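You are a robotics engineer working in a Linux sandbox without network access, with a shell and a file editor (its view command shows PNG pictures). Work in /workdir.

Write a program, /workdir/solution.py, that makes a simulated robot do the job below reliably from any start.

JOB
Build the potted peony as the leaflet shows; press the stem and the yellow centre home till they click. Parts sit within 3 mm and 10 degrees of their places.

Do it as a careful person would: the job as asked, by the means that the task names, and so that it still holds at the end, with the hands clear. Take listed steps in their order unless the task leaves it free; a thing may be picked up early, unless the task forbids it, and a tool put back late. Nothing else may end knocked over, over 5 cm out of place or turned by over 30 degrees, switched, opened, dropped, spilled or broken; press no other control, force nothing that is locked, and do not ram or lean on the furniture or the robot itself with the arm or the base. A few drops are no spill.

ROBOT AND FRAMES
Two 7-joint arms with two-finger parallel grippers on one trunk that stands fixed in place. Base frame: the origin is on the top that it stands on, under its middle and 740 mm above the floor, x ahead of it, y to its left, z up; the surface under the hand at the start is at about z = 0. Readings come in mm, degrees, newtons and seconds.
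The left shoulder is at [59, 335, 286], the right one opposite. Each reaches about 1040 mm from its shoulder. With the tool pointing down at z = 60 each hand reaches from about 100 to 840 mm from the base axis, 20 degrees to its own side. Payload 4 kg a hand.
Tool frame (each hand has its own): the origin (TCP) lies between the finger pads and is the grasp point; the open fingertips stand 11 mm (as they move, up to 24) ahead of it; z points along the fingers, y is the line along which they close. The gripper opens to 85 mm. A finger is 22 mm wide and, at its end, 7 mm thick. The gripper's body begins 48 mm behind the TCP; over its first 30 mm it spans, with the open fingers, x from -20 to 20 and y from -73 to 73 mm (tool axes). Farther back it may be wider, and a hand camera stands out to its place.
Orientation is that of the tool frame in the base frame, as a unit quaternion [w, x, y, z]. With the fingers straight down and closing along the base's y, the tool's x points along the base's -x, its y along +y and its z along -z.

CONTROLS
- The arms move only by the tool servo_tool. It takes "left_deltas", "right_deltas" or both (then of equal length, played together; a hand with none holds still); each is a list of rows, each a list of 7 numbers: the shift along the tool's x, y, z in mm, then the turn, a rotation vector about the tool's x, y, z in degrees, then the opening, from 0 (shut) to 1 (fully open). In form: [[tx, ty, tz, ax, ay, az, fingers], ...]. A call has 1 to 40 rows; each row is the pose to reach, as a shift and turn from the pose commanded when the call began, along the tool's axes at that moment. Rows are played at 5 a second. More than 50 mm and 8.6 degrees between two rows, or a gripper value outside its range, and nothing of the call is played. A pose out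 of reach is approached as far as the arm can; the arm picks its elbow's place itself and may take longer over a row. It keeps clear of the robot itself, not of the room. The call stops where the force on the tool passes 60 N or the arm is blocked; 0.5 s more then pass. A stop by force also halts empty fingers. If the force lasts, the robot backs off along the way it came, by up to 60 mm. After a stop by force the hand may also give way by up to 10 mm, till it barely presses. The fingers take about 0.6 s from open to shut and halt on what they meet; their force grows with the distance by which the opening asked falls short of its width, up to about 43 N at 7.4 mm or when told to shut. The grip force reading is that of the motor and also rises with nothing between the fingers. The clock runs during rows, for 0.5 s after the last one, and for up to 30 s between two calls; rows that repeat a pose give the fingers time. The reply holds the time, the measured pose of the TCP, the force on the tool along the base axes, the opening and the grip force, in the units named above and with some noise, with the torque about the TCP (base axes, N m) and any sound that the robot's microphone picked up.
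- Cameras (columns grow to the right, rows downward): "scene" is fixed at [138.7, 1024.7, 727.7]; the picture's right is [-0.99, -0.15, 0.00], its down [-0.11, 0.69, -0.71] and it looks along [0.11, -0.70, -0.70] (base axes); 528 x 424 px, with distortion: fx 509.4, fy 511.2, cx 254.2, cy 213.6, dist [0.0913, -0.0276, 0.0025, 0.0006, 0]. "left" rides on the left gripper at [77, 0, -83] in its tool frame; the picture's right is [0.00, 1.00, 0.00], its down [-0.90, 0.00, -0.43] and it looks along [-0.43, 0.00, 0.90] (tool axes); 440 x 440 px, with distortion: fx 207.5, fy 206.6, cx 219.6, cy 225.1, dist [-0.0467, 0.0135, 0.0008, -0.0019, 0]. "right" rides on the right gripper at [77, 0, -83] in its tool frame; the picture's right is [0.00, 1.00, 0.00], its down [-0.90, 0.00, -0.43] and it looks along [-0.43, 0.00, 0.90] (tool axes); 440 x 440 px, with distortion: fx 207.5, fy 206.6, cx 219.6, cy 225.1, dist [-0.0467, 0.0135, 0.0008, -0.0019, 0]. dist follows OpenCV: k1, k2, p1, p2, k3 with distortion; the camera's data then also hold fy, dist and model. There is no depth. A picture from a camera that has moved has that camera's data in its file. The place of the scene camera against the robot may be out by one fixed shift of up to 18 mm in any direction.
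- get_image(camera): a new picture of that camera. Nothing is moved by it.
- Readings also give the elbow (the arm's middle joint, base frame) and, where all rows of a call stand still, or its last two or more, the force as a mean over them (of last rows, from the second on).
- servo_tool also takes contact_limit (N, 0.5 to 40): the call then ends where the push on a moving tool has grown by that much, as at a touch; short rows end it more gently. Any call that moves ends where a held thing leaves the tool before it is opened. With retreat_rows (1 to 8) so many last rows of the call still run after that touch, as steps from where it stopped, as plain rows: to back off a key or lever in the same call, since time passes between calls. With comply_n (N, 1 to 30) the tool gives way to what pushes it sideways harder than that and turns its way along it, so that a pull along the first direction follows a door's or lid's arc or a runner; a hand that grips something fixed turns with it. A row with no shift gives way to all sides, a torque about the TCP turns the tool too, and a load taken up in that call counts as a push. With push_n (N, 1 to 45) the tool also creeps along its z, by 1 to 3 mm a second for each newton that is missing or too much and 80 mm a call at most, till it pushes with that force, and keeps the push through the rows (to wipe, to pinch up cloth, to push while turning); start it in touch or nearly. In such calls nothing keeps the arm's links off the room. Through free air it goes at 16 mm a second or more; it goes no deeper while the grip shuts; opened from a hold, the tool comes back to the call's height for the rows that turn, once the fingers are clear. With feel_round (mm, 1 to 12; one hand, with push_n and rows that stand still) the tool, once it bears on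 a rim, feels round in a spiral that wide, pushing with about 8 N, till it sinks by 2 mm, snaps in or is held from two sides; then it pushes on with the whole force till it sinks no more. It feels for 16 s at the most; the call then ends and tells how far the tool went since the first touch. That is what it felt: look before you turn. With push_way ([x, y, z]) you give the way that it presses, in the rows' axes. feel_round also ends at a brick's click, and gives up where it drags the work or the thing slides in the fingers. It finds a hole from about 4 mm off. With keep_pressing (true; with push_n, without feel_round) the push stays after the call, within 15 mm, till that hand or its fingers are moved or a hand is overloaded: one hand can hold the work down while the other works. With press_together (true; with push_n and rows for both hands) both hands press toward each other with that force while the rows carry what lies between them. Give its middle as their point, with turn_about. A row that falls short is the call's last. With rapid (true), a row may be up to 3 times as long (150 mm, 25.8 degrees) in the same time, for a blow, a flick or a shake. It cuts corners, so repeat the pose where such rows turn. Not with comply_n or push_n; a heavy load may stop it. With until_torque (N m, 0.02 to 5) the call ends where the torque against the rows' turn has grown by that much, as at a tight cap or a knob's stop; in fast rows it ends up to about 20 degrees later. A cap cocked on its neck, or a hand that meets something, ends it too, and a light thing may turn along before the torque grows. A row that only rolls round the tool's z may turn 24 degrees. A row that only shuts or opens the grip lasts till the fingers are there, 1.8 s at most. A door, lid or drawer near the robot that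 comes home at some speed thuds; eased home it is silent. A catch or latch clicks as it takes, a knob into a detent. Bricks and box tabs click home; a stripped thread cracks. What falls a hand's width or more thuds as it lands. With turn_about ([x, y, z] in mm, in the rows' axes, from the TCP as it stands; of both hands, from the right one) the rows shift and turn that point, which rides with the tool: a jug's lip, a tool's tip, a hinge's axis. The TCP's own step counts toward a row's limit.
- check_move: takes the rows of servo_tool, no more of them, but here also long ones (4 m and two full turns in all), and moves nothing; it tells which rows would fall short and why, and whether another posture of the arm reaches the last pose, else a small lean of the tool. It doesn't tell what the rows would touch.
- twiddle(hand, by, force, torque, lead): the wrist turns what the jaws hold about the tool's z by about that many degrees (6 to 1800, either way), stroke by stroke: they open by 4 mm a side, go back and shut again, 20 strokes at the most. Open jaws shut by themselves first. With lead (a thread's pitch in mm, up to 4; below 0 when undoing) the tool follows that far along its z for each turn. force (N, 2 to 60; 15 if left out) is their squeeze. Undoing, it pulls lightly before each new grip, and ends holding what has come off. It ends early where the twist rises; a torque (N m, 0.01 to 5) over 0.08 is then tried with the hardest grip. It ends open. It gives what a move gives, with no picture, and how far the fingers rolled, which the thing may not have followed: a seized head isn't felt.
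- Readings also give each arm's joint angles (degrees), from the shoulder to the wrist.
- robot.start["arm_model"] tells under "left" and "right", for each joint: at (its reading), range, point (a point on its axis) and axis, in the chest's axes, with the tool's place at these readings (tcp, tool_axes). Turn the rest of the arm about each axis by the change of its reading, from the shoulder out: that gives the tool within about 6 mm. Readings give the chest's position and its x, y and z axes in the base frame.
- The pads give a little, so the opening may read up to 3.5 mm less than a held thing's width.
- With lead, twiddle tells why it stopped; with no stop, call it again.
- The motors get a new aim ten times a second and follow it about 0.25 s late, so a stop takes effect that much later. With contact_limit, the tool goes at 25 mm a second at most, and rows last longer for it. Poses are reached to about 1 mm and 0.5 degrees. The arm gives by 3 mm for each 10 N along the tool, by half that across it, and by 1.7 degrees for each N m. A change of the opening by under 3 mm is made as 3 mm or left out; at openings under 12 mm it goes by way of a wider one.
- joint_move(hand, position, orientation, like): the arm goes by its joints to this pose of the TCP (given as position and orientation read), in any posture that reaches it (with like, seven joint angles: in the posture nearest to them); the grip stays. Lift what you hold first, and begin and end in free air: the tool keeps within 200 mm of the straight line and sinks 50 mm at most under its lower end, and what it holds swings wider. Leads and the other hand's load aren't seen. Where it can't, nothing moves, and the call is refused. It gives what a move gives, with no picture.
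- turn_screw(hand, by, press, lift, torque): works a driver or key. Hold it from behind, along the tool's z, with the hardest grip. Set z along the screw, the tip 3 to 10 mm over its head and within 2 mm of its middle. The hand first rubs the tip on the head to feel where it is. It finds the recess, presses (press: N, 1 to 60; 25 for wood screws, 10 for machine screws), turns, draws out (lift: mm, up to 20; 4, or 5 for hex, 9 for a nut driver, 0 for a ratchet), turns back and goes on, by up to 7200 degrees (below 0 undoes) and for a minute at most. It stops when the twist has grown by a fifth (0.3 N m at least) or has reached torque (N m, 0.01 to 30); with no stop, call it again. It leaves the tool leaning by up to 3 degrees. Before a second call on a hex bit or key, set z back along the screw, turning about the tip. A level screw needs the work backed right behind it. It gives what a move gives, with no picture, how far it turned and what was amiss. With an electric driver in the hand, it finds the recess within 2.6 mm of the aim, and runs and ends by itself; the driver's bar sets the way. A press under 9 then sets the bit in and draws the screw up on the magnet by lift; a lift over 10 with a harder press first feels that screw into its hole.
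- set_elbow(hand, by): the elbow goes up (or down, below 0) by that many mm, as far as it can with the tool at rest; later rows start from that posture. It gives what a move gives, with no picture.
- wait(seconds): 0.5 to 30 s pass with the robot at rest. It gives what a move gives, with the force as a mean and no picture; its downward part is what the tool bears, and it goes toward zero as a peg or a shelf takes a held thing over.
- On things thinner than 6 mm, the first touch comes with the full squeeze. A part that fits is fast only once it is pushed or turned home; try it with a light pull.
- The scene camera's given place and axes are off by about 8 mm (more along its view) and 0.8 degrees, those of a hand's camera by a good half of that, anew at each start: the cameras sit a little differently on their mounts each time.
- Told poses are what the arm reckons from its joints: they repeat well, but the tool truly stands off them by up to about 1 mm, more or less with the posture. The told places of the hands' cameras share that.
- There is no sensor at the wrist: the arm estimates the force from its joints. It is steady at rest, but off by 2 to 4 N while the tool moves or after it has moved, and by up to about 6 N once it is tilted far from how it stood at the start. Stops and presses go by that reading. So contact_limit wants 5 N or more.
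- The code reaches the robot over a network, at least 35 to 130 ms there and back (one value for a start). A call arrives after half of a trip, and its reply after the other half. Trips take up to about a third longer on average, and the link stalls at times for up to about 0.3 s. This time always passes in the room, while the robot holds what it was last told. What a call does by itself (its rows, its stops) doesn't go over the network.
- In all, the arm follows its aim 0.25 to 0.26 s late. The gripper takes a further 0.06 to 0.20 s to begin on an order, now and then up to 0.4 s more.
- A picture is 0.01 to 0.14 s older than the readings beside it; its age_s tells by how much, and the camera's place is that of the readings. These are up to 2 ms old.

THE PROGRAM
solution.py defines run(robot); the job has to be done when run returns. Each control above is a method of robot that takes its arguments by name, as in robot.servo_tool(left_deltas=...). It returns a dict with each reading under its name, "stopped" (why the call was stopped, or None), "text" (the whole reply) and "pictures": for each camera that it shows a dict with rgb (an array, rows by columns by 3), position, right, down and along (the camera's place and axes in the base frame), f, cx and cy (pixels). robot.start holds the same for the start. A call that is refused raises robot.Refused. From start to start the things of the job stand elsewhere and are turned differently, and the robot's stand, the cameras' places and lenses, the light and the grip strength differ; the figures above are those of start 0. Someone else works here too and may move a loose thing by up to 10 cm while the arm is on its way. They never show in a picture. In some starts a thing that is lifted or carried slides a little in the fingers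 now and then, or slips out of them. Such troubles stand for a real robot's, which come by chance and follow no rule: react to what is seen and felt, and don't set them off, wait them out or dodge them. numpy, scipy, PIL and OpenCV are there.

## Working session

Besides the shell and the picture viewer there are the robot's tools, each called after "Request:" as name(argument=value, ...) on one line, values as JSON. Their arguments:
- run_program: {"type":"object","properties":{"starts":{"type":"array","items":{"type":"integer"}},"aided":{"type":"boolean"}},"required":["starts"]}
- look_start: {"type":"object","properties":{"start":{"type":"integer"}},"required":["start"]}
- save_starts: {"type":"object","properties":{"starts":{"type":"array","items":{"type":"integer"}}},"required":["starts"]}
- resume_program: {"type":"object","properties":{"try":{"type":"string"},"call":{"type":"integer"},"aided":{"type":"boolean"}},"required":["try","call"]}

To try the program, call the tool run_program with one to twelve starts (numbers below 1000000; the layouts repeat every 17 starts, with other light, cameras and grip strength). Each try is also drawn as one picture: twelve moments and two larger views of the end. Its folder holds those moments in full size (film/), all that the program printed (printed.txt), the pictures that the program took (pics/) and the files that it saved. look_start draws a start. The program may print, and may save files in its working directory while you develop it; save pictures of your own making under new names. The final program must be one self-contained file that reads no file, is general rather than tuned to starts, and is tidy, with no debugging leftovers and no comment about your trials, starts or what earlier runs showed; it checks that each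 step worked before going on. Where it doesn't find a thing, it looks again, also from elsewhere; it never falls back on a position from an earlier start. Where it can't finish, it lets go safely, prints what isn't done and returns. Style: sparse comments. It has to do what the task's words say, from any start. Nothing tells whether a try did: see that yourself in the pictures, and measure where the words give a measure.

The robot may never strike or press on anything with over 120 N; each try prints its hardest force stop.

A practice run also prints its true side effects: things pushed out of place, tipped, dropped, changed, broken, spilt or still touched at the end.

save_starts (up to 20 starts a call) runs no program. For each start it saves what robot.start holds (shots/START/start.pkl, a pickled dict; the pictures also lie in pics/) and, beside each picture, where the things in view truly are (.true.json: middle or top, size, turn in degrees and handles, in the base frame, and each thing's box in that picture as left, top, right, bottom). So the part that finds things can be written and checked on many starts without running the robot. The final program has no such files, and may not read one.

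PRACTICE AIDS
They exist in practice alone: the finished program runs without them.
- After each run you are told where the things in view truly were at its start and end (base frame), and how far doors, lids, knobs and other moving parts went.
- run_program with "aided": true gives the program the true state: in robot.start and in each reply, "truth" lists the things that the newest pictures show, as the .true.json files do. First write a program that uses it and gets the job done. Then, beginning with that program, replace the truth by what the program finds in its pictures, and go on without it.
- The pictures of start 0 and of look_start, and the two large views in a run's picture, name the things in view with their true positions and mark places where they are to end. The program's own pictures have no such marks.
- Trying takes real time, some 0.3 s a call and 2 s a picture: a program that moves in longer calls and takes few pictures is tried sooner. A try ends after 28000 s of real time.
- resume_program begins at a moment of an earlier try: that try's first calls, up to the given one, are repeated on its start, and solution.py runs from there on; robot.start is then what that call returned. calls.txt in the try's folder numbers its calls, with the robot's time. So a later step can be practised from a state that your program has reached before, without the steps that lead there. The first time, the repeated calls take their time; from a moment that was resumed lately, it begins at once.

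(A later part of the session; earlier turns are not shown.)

Request:
run_program(starts=[17,24,27,30], aided=true)

```text
start 17: the program ran to its end; ended at 316 s after 238 calls; force stops 0; side effects: pressed on wallx+ with the arm or base; picture: runs/012_start17/film.png
truly, at the start (base frame, mm): mossy clay pot middle [349.0, 380.0, 41.0], turned -93.0 degrees; large leaf ring middle [403.0, 634.0, 11.0], turned -87.0 degrees; green stem sleeve middle [224.0, 341.0, 15.0], turned 153.0 degrees; small leaf ring middle [197.0, 136.0, 11.0], turned 89.0 degrees; green calyx middle [161.0, 355.0, 15.0], turned 33.0 degrees; large petal ring middle [565.0, 92.0, 13.0], turned 142.0 degrees; medium petal ring middle [378.0, 214.0, 14.0], turned -3.0 degrees; small petal ring middle [90.0, 595.0, 14.0], turned -110.0 degrees; tiny petal ring middle [177.0, 454.0, 12.0], turned -169.0 degrees; flower stem middle [417.0, 503.0, 104.0], turned -103.0 degrees; yellow flower centre middle [250.0, 263.0, 13.0], turned 38.0 degrees; teal succulent middle [350.0, -97.0, 25.0], turned -16.0 degrees; red berry cluster middle [428.0, -97.0, 26.0], turned 58.0 degrees; teal succulent middle [272.0, -97.0, 25.0], turned -90.0 degrees; drilled block middle [417.0, 503.0, 17.0], turned -103.0 degrees; peony leaflet middle [613.0, 424.0, 133.0], turned -91.0 degrees
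truly, at the end (base frame, mm): mossy clay pot middle [348.0, 381.0, 41.0], turned -93.0 degrees; large leaf ring middle [348.0, 382.0, 105.0], turned 176.0 degrees; green stem sleeve middle [348.0, 381.0, 131.0], turned -49.0 degrees; small leaf ring middle [345.0, 383.0, 157.0], turned 163.0 degrees; green calyx middle [348.0, 382.0, 183.0], turned 60.0 degrees; large petal ring middle [565.0, 92.0, 13.0], turned 142.0 degrees; medium petal ring middle [378.0, 214.0, 14.0], turned -3.0 degrees; small petal ring middle [90.0, 595.0, 14.0], turned -110.0 degrees; tiny petal ring middle [177.0, 454.0, 12.0], turned -169.0 degrees; flower stem middle [348.0, 381.0, 152.0], turned -120.0 degrees; yellow flower centre middle [250.0, 263.0, 13.0], turned 38.0 degrees; red berry cluster middle [428.0, -97.0, 26.0], turned 58.0 degrees; teal succulent middle [350.0, -97.0, 25.0], turned -16.0 degrees; teal succulent middle [428.0, -173.0, 25.0], turned 95.0 degrees; drilled board middle [350.0, -135.0, 9.0], turned -90.0 degrees; cream rose middle [350.0, -173.0, 26.0], turned 21.0 degrees
Again: stopped in row 5 (left hand): the arm was blocked (forearm on something outside); the commanded pose is now the measured one
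Again: stopped in row 5 (left hand): the arm was blocked (forearm on something outside); the commanded pose is now the measured one
Again: stopped in row 4 (left hand): the arm was blocked (forearm on something outside); the commanded pose is now the measured one
Again: stopped in row 4 (left hand): the arm was blocked (forearm on something outside); the commanded pose is now the measured one
Again: stopped in row 4 (left hand): the arm was blocked (forearm on something outside); the commanded pose is now the measured one
Again: stopped in row 5 (left hand): the arm was blocked (forearm on something outside); the commanded pose is now the measured one
Again: stopped in row 4 (left hand): the arm was blocked (forearm on something outside); the commanded pose is now the measured one
Again: stopped in row 4 (left hand): the arm was blocked (forearm on something outside); the commanded pose is now the measured one
Not finished: the large petal ring is not on the stem
Not on the stem: large petal ring, medium petal ring, small petal ring, tiny petal ring, yellow centre

start 24: the program ran to its end; ended at 299 s after 225 calls; force stops 0; side effects: none; picture: runs/012_start24/film.png
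truly, at the start (base frame, mm): mossy clay pot middle [451.0, 118.0, 41.0], turned -128.0 degrees; large leaf ring middle [431.0, 386.0, 11.0], turned -98.0 degrees; green stem sleeve middle [481.0, 12.0, 15.0], turned 64.0 degrees; small leaf ring middle [118.0, -202.0, 11.0], turned -75.0 degrees; green calyx middle [307.0, 453.0, 15.0], turned -179.0 degrees; large petal ring middle [434.0, -89.0, 13.0], turned 177.0 degrees; medium petal ring middle [295.0, -47.0, 14.0], turned -6.0 degrees; small petal ring middle [125.0, 89.0, 14.0], turned -176.0 degrees; tiny petal ring middle [240.0, 119.0, 12.0], turned -77.0 degrees; flower stem middle [261.0, 273.0, 104.0], turned -126.0 degrees; yellow flower centre middle [52.0, 171.0, 13.0], turned -83.0 degrees; drilled block middle [261.0, 273.0, 17.0], turned -126.0 degrees; peony leaflet middle [648.0, 124.0, 133.0], turned -90.0 degrees
truly, at the end (base frame, mm): mossy clay pot middle [451.0, 119.0, 41.0], turned -128.0 degrees; large leaf ring middle [451.0, 120.0, 105.0], turned -80.0 degrees; small leaf ring middle [454.0, 119.0, 157.0], turned -11.0 degrees; green calyx middle [451.0, 120.0, 183.0], turned -62.0 degrees; large petal ring middle [453.0, 118.0, 211.0], turned -19.0 degrees; medium petal ring middle [295.0, -47.0, 14.0], turned -6.0 degrees; small petal ring middle [125.0, 89.0, 14.0], turned -176.0 degrees; tiny petal ring middle [240.0, 119.0, 12.0], turned -77.0 degrees; flower stem middle [451.0, 119.0, 152.0], turned -140.0 degrees; yellow flower centre middle [52.0, 171.0, 13.0], turned -83.0 degrees; peony leaflet middle [648.0, 124.0, 133.0], turned -90.0 degrees; drilled block middle [261.0, 273.0, 17.0], turned -126.0 degrees; pine cone middle [272.0, -423.0, 30.0], turned -53.0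 degrees; wreath ring middle [385.0, -641.0, 13.0], turned -90.0 degrees; cream rose middle [350.0, -423.0, 26.0], turned 21.0 degrees; teal succulent middle [428.0, -423.0, 25.0], turned 95.0 degrees
Traceback (most recent call last):
  File "solution.py", line 1198, in run
    try: _run(robot)
         ~~~~^^^^^^^
  File "solution.py", line 1150, in run
    builder.build()
    ~~~~~~~~~~~~~^^
  File "solution.py", line 1141, in build
    self.mount(thing)
    ~~~~~~~~~~^^^^^^^
  File "solution.py", line 1110, in mount
    if felt and thing.colour == 'green' or self.is_mounted(thing):
                                           ~~~~~~~~~~~~~~~^^^^^^^
  File "solution.py", line 1183, in g
    r = f(self, *a, **k); show(self, r, *a, **k); return r
  File "solution.py", line 1071, in is_mounted
    view = self.look_at(at(axis, top), bearing(axis - self.arm.shoulder) - 110, 25, 105, 125)
                                               ~~~~~^~~~~~~~~~~~~~~~~~~
ValueError: operands could not be broadcast together with shapes (2,) (3,)

start 27: the program ran to its end; ended at 307 s after 242 calls; force stops 0; side effects: none; picture: runs/012_start27/film.png
truly, at the start (base frame, mm): mossy clay pot middle [316.0, 320.0, 41.0], turned 83.0 degrees; large leaf ring middle [431.0, 636.0, 11.0], turned -103.0 degrees; green stem sleeve middle [183.0, 561.0, 15.0], turned 145.0 degrees; small leaf ring middle [191.0, 182.0, 11.0], turned -74.0 degrees; green calyx middle [264.0, 585.0, 15.0], turned -7.0 degrees; large petal ring middle [474.0, 57.0, 13.0], turned -91.0 degrees; medium petal ring middle [472.0, 287.0, 14.0], turned 69.0 degrees; small petal ring middle [173.0, 677.0, 14.0], turned 88.0 degrees; tiny petal ring middle [297.0, 442.0, 12.0],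 turned -164.0 degrees; flower stem middle [388.0, 494.0, 104.0], turned -76.0 degrees; yellow flower centre middle [209.0, 311.0, 13.0], turned -23.0 degrees; drilled block middle [388.0, 494.0, 17.0], turned -76.0 degrees; peony leaflet middle [644.0, 370.0, 133.0], turned -90.0 degrees; teal succulent middle [350.0, -97.0, 25.0], turned -16.0 degrees; red berry cluster middle [428.0, -97.0, 26.0], turned 58.0 degrees; teal succulent middle [272.0, -97.0, 25.0], turned -90.0 degrees
truly, at the end (base frame, mm): mossy clay pot middle [316.0, 321.0, 41.0], turned 83.0 degrees; large leaf ring middle [316.0, 321.0, 105.0], turned 142.0 degrees; green stem sleeve middle [316.0, 321.0, 131.0], turned 87.0 degrees; small leaf ring middle [320.0, 321.0, 157.0], turned 1.0 degrees; green calyx middle [317.0, 321.0, 183.0], turned -63.0 degrees; large petal ring middle [318.0, 320.0, 211.0], turned -18.0 degrees; medium petal ring middle [472.0, 287.0, 14.0], turned 69.0 degrees; small petal ring middle [173.0, 677.0, 14.0], turned 88.0 degrees; tiny petal ring middle [297.0, 442.0, 12.0], turned -164.0 degrees; flower stem middle [316.0, 321.0, 152.0], turned -105.0 degrees; yellow flower centre middle [209.0, 311.0, 13.0], turned -23.0 degrees; drilled block middle [387.0, 494.0, 17.0], turned -76.0 degrees; peony leaflet middle [644.0, 370.0, 133.0], turned -90.0 degrees; drilled board middle [350.0, -645.0, 9.0], turned -90.0 degrees; wreath ring middle [385.0, -391.0, 13.0], turned -90.0 degrees
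Again: the calyx is not between the fingers
Again: the calyx is not where it was
Traceback (most recent call last):
  File "solution.py", line 1198, in run
    try: _run(robot)
         ~~~~^^^^^^^
  File "solution.py", line 1150, in run
    builder.build()
    ~~~~~~~~~~~~~^^
  File "solution.py", line 1141, in build
    self.mount(thing)
    ~~~~~~~~~~^^^^^^^
  File "solution.py", line 1110, in mount
    if felt and thing.colour == 'green' or self.is_mounted(thing):
                                           ~~~~~~~~~~~~~~~^^^^^^^
  File "solution.py", line 1183, in g
    r = f(self, *a, **k); show(self, r, *a, **k); return r
  File "solution.py", line 1071, in is_mounted
    view = self.look_at(at(axis, top), bearing(axis - self.arm.shoulder) - 110, 25, 105, 125)
                                               ~~~~~^~~~~~~~~~~~~~~~~~~
ValueError: operands could not be broadcast together with shapes (2,) (3,)

start 30: the program ran to its end; ended at 325 s after 250 calls; force stops 0; side effects: none; picture: runs/012_start30/film.png
truly, at the start (base frame, mm): mossy clay pot middle [360.0, 351.0, 41.0], turned 106.0 degrees; large leaf ring middle [434.0, 638.0, 11.0], turned -78.0 degrees; green stem sleeve middle [217.0, 341.0, 15.0], turned -101.0 degrees; small leaf ring middle [117.0, 97.0, 11.0], turned 78.0 degrees; green calyx middle [471.0, 389.0, 15.0], turned 2.0 degrees; large petal ring middle [496.0, 53.0, 13.0], turned -127.0 degrees; medium petal ring middle [318.0, 201.0, 14.0], turned 156.0 degrees; small petal ring middle [153.0, 544.0, 14.0], turned -167.0 degrees; tiny petal ring middle [498.0, 296.0, 12.0], turned -92.0 degrees; flower stem middle [379.0, 491.0, 104.0], turned -106.0 degrees; yellow flower centre middle [278.0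, 474.0, 13.0], turned -90.0 degrees; teal succulent middle [350.0, -97.0, 25.0], turned -16.0 degrees; red berry cluster middle [428.0, -97.0, 26.0], turned 58.0 degrees; teal succulent middle [272.0, -97.0, 25.0], turned -90.0 degrees; cream rose middle [350.0, -173.0, 26.0], turned 21.0 degrees; drilled board middle [350.0, -135.0, 9.0], turned -90.0 degrees
truly, at the end (base frame, mm): mossy clay pot middle [359.0, 351.0, 41.0], turned 106.0 degrees; large leaf ring middle [358.0, 351.0, 105.0], turned 175.0 degrees; green stem sleeve middle [359.0, 351.0, 131.0], turned -138.0 degrees; small leaf ring middle [356.0, 354.0, 157.0], turned 149.0 degrees; green calyx middle [359.0, 351.0, 183.0], turned 11.0 degrees; large petal ring middle [358.0, 353.0, 211.0], turned 118.0 degrees; medium petal ring middle [318.0, 201.0, 14.0], turned 156.0 degrees; small petal ring middle [153.0, 544.0, 14.0], turned -167.0 degrees; tiny petal ring middle [498.0, 296.0, 12.0], turned -92.0 degrees; flower stem middle [359.0, 351.0, 152.0], turned -129.0 degrees; yellow flower centre middle [278.0, 474.0, 13.0], turned -90.0 degrees; drilled block middle [379.0, 491.0, 17.0], turned -106.0 degrees; peony leaflet middle [645.0, 398.0, 133.0], turned -91.0 degrees; drilled board middle [350.0, -645.0, 9.0], turned -90.0 degrees; wreath ring middle [385.0, -391.0, 13.0], turned -90.0 degrees
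Again: the small leaf ring has moved or does not stand upright
Again: the small leaf ring is not where it was
Traceback (most recent call last):
  File "solution.py", line 1198, in run
    try: _run(robot)
         ~~~~^^^^^^^
  File "solution.py", line 1150, in run
    builder.build()
    ~~~~~~~~~~~~~^^
  File "solution.py", line 1141, in build
    self.mount(thing)
    ~~~~~~~~~~^^^^^^^
  File "solution.py", line 1110, in mount
    if felt and thing.colour == 'green' or self.is_mounted(thing):
                                           ~~~~~~~~~~~~~~~^^^^^^^
  File "solution.py", line 1183, in g
    r = f(self, *a, **k); show(self, r, *a, **k); return r
  File "solution.py", line 1071, in is_mounted
    view = self.look_at(at(axis, top), bearing(axis - self.arm.shoulder) - 110, 25, 105, 125)
                                               ~~~~~^~~~~~~~~~~~~~~~~~~
ValueError: operands could not be broadcast together with shapes (2,) (3,)
```

```bash
cd /workdir && cut -c1-250 runs/012_start17/log.txt | grep -v "^[0-9]* PRINT" | sed -n '1,3p;34,48p'; grep -h heading runs/012*/log.txt | awk '{print $4"/"$6"/"$8}' | tr '\n' ' '
```

```text
44 prepared [ 3.2  0.3 -3.8  0.1  0.2 -0.2] {'stem holder': [418.0, 502.0], 'pot': [348.0, 380.0], 'large petal': [567.0, 91.0], 'calyx': [160.0, 355.0], 'medium peta': [378.0, 215.0], 'stem sleeve': [223.0, 342.0], 'large leaf ': [403.0, 634.0], 'sm
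46   heading rel -104 room 47 clear 104
57   feel False short -0.3 z 174.7 take_stem
204   follow 0.53 [0. 0. 0. 0. 0.]
213   feel True short 3.2 z 182.1 thread
217   threaded True
218   heading rel -144 room 3 clear 19
231   feel False short 1.6 z 52.5 pick
234 picked calyx [160.3 354.4] w 16.8 foot [24.1  0.  47.1] pic 37
234   heading rel -112 room 22 clear 144
238   follow 0.54 [0. 0. 0. 0. 0.]
238   stem [348. 381.] pic 39
241   follow 0.55 [0. 0. 0. 0. 0.]
247   feel True short 3.1 z 220.9 thread
251   threaded True
252   heading rel -144 room 18 clear 36
258   !! [561.4, 90.3, 66.7] 22.8 stopped in row 5 (left hand): the arm was blocked (forearm on something outside); the commanded pose is now th []
262   heading rel -144 room 18 clear 36
-104/47/104 -104/45/97 -48/53/31 -112/22/104 -264/8/9 -112/22/127 -120/49/45 -112/25/142 -144/3/19 -112/22/144 -144/18/36 -144/18/36 -144/18/37 -144/18/37 -144/18/37 -144/18/37 -144/18/37 -144/18/37 -104/20/36 -104/35/123 -152/42/31 -96/22/52 -240/34/20 -96/21/61 -112/44/36 -103/19/74 -264/41/30 -96/22/103 -248/40/43 -104/20/87 -104/49/133 -104/43/63 -40/49/30 -112/22/106 -112/58/31 -112/22/114 -144/43/33 -112/25/109 -120/63/34 -120/63/34 -88/43/30 -112/22/110 -152/32/42 -112/26/109 -104/50/109 -104/45/104 -40/49/32 -112/22/105 -96/5/7 -112/22/128 -112/26/116 -120/50/67 -119/50/67 -88/16/28 -112/25/148 -128/50/20 -112/23/150 -320/38/29 -112/26/147 
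```

View /workdir/runs/012_start17/film/11_316s.png

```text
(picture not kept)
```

```bash
cd /workdir && ls && cat mk.sh && wc -l src/*.py && cat src/a_base.py src/a_parts.py src/b_arm.py
```

```text
dump.py
dump2.py
e1.py
e2.py
e3.py
e4.py
e5.py
err.pkl
final.py
kin.py
ld.py
lib0.py
lib1.py
mk.sh
mont.py
pics
runs
shots
solution.py
src
start0
stat1.py
t.py
t_hold.py
trk.py
v
vz.py
#!/bin/sh
cd /workdir/src; cat a_base.py a_parts.py b_arm.py c_eye.py d_find.py e_job.py > ../final.py
if [ "$1" = final ]; then cp ../final.py ../solution.py; else cat ../final.py x_dev.py > ../solution.py; fi
python3 -c "import ast;ast.parse(open('/workdir/solution.py').read())"; python3 -m pyflakes ../final.py 2>/dev/null; wc -l ../final.py
   55 src/a_base.py
   34 src/a_parts.py
  220 src/b_arm.py
  135 src/c_eye.py
  310 src/d_find.py
  400 src/e_job.py
  122 src/x_aided.py
   46 src/x_dev.py
 1322 total
"""Builds the potted peony with the left arm and its hand camera."""
from typing import NamedTuple

import cv2
import numpy as np
from scipy import ndimage
from scipy.optimize import least_squares, minimize
from scipy.spatial import cKDTree
from scipy.spatial.transform import Rotation

UP = np.array([0., 0., 1.])
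CAMERA_AT = np.array([77., 0., -83.])
CAMERA_PITCH = 25.4


def turn(axis, degrees):
    c, s = np.cos(np.radians(degrees)), np.sin(np.radians(degrees))
    if axis == 'z':
        return np.array([[c, -s, 0], [s, c, 0], [0, 0, 1]])
    return np.array([[c, 0, s], [0, 1, 0], [-s, 0, c]])


def tool(heading, tilt=0.):
    """Fingers down, their tips swung toward the heading by tilt; the camera trails."""
    return turn('z', heading) @ turn('y', 180 - tilt)


def level(heading):
    return turn('z', heading)[:, 0]


def bearing(v):
    return np.degrees(np.arctan2(v[1], v[0]))


def wrap(angle, middle=0.):
    return (angle - middle + 180) % 360 - 180 + middle


def at(xy, z):
    return np.array([xy[0], xy[1], z], float)


def apart(a, b):
    return float(np.hypot(a[0] - b[0], a[1] - b[1]))


def finger_tip(opening):
    """How far the fingertips stand ahead of the TCP."""
    return float(np.interp(opening, [0, 17, 35, 55, 70, 85], [23.8, 23.5, 22.3, 19.5, 16., 11.]))


class Trouble(Exception):
    """A step did not work; it may be tried again."""



class Thing(NamedTuple):
    name: str
    colour: str
    rim: tuple          # radius at which the colour ends, and the height there
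    size: tuple         # outer radius and height
    hub: float = 0.     # height of the hub's top
    redness: float = 0.
    grasp: tuple = ()   # tilt, height of the fingers' low corner, its distance from the axis, opening
    width: float = 17.  # between the fingers


POT = Thing('pot', 'green', (49, 78), (56, 84), 82)
BLOCK = Thing('stem holder', 'wood', (34, 34), (43, 34))
PARTS = [Thing('large leaf ring', 'green', (57, 7), (74, 22), 22, 0, (35, 11, 3, 26)),
         Thing('stem sleeve', 'green', (9.5, 20), (9, 30), 30, 0, (35, 12, 6, 28)),
         Thing('small leaf ring', 'green', (41, 6), (53, 22), 22, 0, (30, 11, 3, 26)),
         Thing('calyx', 'green', (22, 26), (27, 30), 30, 0, (30, 25.5, 1, 24)),
         Thing('large petal ring', 'pink', (53, 21), (58, 26), 10, .26, (30, 4, 2, 22)),
         Thing('medium petal ring', 'pink', (47, 22), (50, 28), 10, .42, (30, 4, 2, 22)),
         Thing('small petal ring', 'pink', (38, 22), (40, 28), 10, .64, (30, 4, 2, 22)),
         Thing('tiny petal ring', 'pink', (28, 20), (29, 24), 10, .79, (30, 7, 4, 66), 53),
         Thing('yellow centre', 'yellow', (12, 16), (12, 27), 0, 0, (30, 11, 6, 33), 23.5)]
CENTRE = PARTS[-1]
CENTRE_OUTLINE = [(10, 0), (10, 16), (12, 21), (9, 25), (4, 26.5)]
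STEM_GRIP, STEM_HANG = 175., 169.   # height of the grip in the holder, and the length below it
COLLAR, TIP = 94., 249.5            # heights on the planted stem
TABLE_MIDDLE, TABLE_HALF = np.array([330., 260.]), np.array([340., 560.])
ROBOT = [[60, 330, 55, 330], [60, -330, 55, 400], [-20, 0, 70, 400]]
SURVEYS = [[(365, 690, 420, -90), (365, 510, 420, -95), (365, 330, 420, -110), (365, 150, 420, -130),
            (365, -30, 420, -150), (260, -70, 420, -180)],
           [(470, -60, 410, -170), (290, 30, 410, -175), (480, 200, 410, -140), (300, 480, 410, -120),
            (480, 560, 410, -100), (280, 700, 410, -60)]]

def hand_spheres(opening):
    """The hand without its fingertips, as rows of x, y, z and radius in the tool frame."""
    half = opening / 2
    rows = [[0, 0, -100, 42], [0, 0, -140, 45], [0, 0, -190, 48], [0, 0, -250, 48], [0, 0, -310, 52],
            [83, 0, -95, 21], [58, 0, -112, 14], [-46, 0, -108, 24], [60, 28, -148, 22], [60, -28, -148, 22]]
    for side in (-1, 1):
        rows += [[0, side * (half + 6), -5, 13], [0, side * (half * .8 + 22), -32, 18],
                 [0, side * (half * .3 + 42), -62, 20], [0, side * 18, -65, 22]]
    return np.array(rows, float)


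class Arm:
    """Motion of one arm. Obstacles are upright cylinders: rows of x, y, radius and top."""

    def __init__(self, robot, hand):
        self.robot, self.hand, self.reply = robot, hand, robot.start
        model = robot.start['arm_model'][hand]
        points = np.array(model['point']) + robot.start['chest position']
        self.shoulder = np.array([points[0, 0], points[0, 1], points[1, 2]])
        tcp = np.array(model['tcp']) + robot.start['chest position']
        self.links = [np.linalg.norm(a - b) for a, b in
                      ((points[1], points[3]), (points[3], points[5]), (points[5], tcp))]
        self.limits = np.array(model['range'], float)
        self.asked = 85.
        self.heard = ''

    def read(self, name):
        return np.array(self.reply[f'{self.hand}_{name}'], float)

    @property
    def p(self):
        return self.read('position')

    @property
    def R(self):
        return Rotation.from_quat(np.roll(self.read('orientation'), -1)).as_matrix()

    @property
    def opening(self):
        return float(self.read('opening'))

    def note(self, reply):
        self.reply = reply
        self.heard += ' '.join(line for line in reply['text'].split('\n') if line.startswith('heard'))
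        return reply['stopped']

    def rows(self, rows, **options):
        rows = [[*map(float, row), self.asked / 85] for row in rows]
        return self.note(self.robot.servo_tool(**{self.hand + '_deltas': rows}, **options))

    def play(self, poses, **options):
        """Goes through poses given in the base frame; returns why it stopped, if it did."""
        while poses:
            p0, R0 = self.p, self.R
            rows = []
            for p, R in poses[:40]:
                swing = Rotation.from_matrix(R0.T @ R).as_rotvec(degrees=True)
                if rows and np.linalg.norm(swing) > 120:
                    break
                rows.append([*R0.T @ (p - p0), *swing])
            poses = poses[len(rows):]
            stopped = self.rows(rows, **options)
            if stopped:
                return stopped
            if poses and np.linalg.norm(poses[0][0] - self.p) > 48:
                return 'fell short'
        return None

    def go(self, poses):
        stopped = self.play(poses)
        if stopped:
            raise Trouble(stopped)

    def line(self, p, R, step):
        p0, R0 = self.p, self.R
        swing = Rotation.from_matrix(R0.T @ (R0 if R is None else R)).as_rotvec()
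        n = int(np.ceil(max(1, np.linalg.norm(p - p0) / step, np.degrees(np.linalg.norm(swing)) / 7.5)))
        return [(p0 + (p - p0) * k / n, R0 @ Rotation.from_rotvec(swing * k / n).as_matrix()) for k in range(1, n + 1)]

    def move(self, p, R=None, step=35.):
        self.go(self.line(p, R, step))

    def feel(self, p, R=None, step=4., force=6.):
        """Moves until it touches something; returns whether it did."""
        stopped = self.play(self.line(p, R, step), contact_limit=force)
        if stopped and 'left the tool' in stopped:
            raise Trouble(stopped)
        return bool(stopped)

    def press(self, most):
        """Pushes straight down in small steps until a snap is heard or the force is reached."""
        rest = self.read('wrist_force')[2]
        for _ in range(16):
            if 'snap' in self.heard or self.read('wrist_force')[2] - rest > most:
                break
            if self.rows([[*self.R.T @ (-1.8 * UP), 0, 0, 0]]):
                break
        return 'snap' in self.heard

    def settle(self, p, R, within=.3):
        for _ in range(4):
            off = np.degrees(Rotation.from_matrix(self.R.T @ R).magnitude())
            if np.linalg.norm(self.p - p) < within and off < .3:
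                return
            self.move(p, R)
        if np.linalg.norm(self.p - p) > 3:
            raise Trouble('the arm falls short')

    def grip(self, opening):
        self.asked = float(np.clip(opening, 0, 85))
        self.rows([[0] * 6] * 2)

    def posture(self, p, R):
        """Joint angles with the elbow upright, and how many degrees they keep from their limits."""
        upper, fore, hand = self.links
        wrist = p - hand * R[:, 2] - self.shoulder
        span = np.linalg.norm(wrist)
        cosine = (span ** 2 - upper ** 2 - fore ** 2) / (2 * upper * fore)
        if abs(cosine) > 1:
            return None, -90.
        bend = np.arccos(cosine)
        lean = np.arccos(wrist[2] / span) - np.arctan2(fore * np.sin(bend), upper + fore * np.cos(bend))
        M = (turn('z', bearing(wrist)) @ turn('y', np.degrees(lean + bend))).T @ R
        q = np.degrees([0, lean, 0, bend, np.arctan2(M[1, 2], M[0, 2]), np.arccos(np.clip(M[2, 2], -1, 1)),
                        np.arctan2(-M[2, 1], M[2, 0])])
        q[0] = -bearing(wrist)
        room = np.minimum(q - self.limits[:, 0], self.limits[:, 1] - q)
        room[3] = min(2.5 * (self.limits[3, 1] - q[3]), q[3] - 20)
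        room[5] = min(room[5], 2 * q[5] - 10)
        room[[0, 4, 6]] -= 15
        return q, float(room.min())

    def polar(self, p, R):
        azimuth = bearing(p - self.shoulder)
        heading = bearing(R[:, 1]) - 90
        return np.array([apart(p, self.shoulder), azimuth, p[2], wrap(heading - azimuth, -180),
                         np.degrees(np.arctan2(-R[2, 0], -R[2, 2]))])

    def pose(self, polar):
        radius, azimuth, z, heading, tilt = polar
        return at(self.shoulder + radius * level(azimuth), z), tool(azimuth + heading, tilt)

    def body(self, p, R, opening):
        """Centres and radii of spheres round the hand and the forearm."""
        spheres = hand_spheres(opening)
        centres, radii = spheres[:, :3] @ R.T + p, spheres[:, 3]
        q, _ = self.posture(p, R)
        if q is None:
            return centres, radii
        wrist = p - self.links[2] * R[:, 2]
        elbow = self.shoulder + self.links[0] * turn('z', -q[0]) @ turn('y', q[1]) @ UP
        return np.vstack([centres, wrist + np.outer([.2, .4, .6], elbow - wrist)]), np.r_[radii, 44, 44, 44]

    def clearance(self, p, R, obstacles, opening):
        centres, radii = self.body(p, R, opening)
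        gaps = np.hypot(centres[:, None, 0] - obstacles[:, 0], centres[:, None, 1] - obstacles[:, 1]) - obstacles[:, 2]
        over = centres[:, None, 2] - obstacles[:, 3]
        distance = np.where((gaps < 0) & (over < 0), np.maximum(gaps, over),
                            np.hypot(np.maximum(gaps, 0), np.maximum(over, 0)))
        return float((distance - radii[:, None]).min())

    def lift_needed(self, p, R, obstacles, load=(), margin=18.):
        """How much higher the pose has to be for the hand and its load to clear the obstacles."""
        centres, radii = self.body(p, R, self.asked or self.opening)
        tips = [[0, side * (self.opening / 2 + 4), finger_tip(self.opening) - 9, 14] for side in (-1, 1)]
        more = np.array(tips + list(load))
        centres, radii = np.vstack([centres, more[:, :3] @ R.T + p]), np.r_[radii, more[:, 3]]
        gaps = np.hypot(centres[:, None, 0] - obstacles[:, 0], centres[:, None, 1] - obstacles[:, 1]) - obstacles[:, 2]
        reach = radii[:, None] + margin
        need = obstacles[:, 3] + np.sqrt(np.maximum(reach ** 2 - np.maximum(gaps, 0) ** 2, 0)) - centres[:, None, 2]
        lift = max(np.where(gaps < reach, need, -1e3).max(), (radii + margin - centres[:, 2]).max())
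        wrist = p - self.links[2] * R[:, 2] - self.shoulder
        fold = 262 ** 2 - wrist[0] ** 2 - wrist[1] ** 2
        return max(lift, np.sqrt(fold) - wrist[2]) if fold > 0 else lift

    def route(self, a, b, middle_tilt, obstacles, load):
        """Polar poses from a to b over the obstacles, and the least room that the joints have on the way."""
        d = b - a
        n = int(np.ceil(max(2, np.hypot(d[0], np.radians(d[1]) * max(a[0], b[0])) / 20, np.hypot(d[1] + d[3], d[4]) / 4)))
        share = np.linspace(0, 1, n + 1)
        path = a + d * share[:, None]
        if middle_tilt is not None:
            path[:, 4] = np.interp(share, [0, .25, .75, 1], [a[4], middle_tilt, middle_tilt, b[4]])
        floor = np.array([c[2] + self.lift_needed(*self.pose(c), obstacles, load) for c in path])
        floor[0], floor[-1] = a[2], b[2]
        floor = np.maximum(floor, min(a[2], b[2]))
        path[:, 2] = np.minimum(np.maximum.accumulate(floor), np.maximum.accumulate(floor[::-1])[::-1])
        corners = [a]
        for c, e in zip(path, path[1:]):
            z = max(c[2], e[2])
            corners += [np.r_[c[:2], z, c[3:]], np.r_[e[:2], z, e[3:]]]
        return np.array(corners + [b]), min(self.posture(*self.pose(c))[1] for c in corners[2:-1])

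    def travel(self, p, R, obstacles, load=(), step=40.):
        """Swings round the shoulder to a pose, rising over whatever is in the way."""
        a, b = self.polar(self.p, self.R), self.polar(p, R)
        routes = []
        for middle_tilt in (None, 15, 0, -15, 30):
            routes.append(self.route(a, b, middle_tilt, obstacles, load))
            if routes[-1][1] > 4:
                break
        corners = max(routes, key=lambda route: route[1])[0]
        e = np.diff(corners, axis=0)
        lengths = np.maximum(np.sqrt(e[:, 0] ** 2 + (np.radians(e[:, 1]) * corners[1:, 0]) ** 2 + e[:, 2] ** 2) / step,
                             np.hypot(e[:, 1] + e[:, 3], e[:, 4]) / 7.5)
        run = np.r_[0, np.cumsum(lengths + 1e-9)]
        marks = np.linspace(0, run[-1], int(np.ceil(run[-1])) + 1)[1:]
        self.go([self.pose([np.interp(m, run, column) for column in corners.T]) for m in marks])

    def right_elbow(self):
        """Undoes the elbow's drift; the empty hand has to be in free air."""
        p, R = self.p, self.R
        q, room = self.posture(p, R)
        if room > 0 and abs(self.read('joint angles')[2]) > 20:
            try:
                self.note(self.robot.joint_move(hand=self.hand, position=p.tolist(), like=q.tolist(),
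                                                orientation=self.read('orientation').tolist()))
            except self.robot.Refused:
                pass
```

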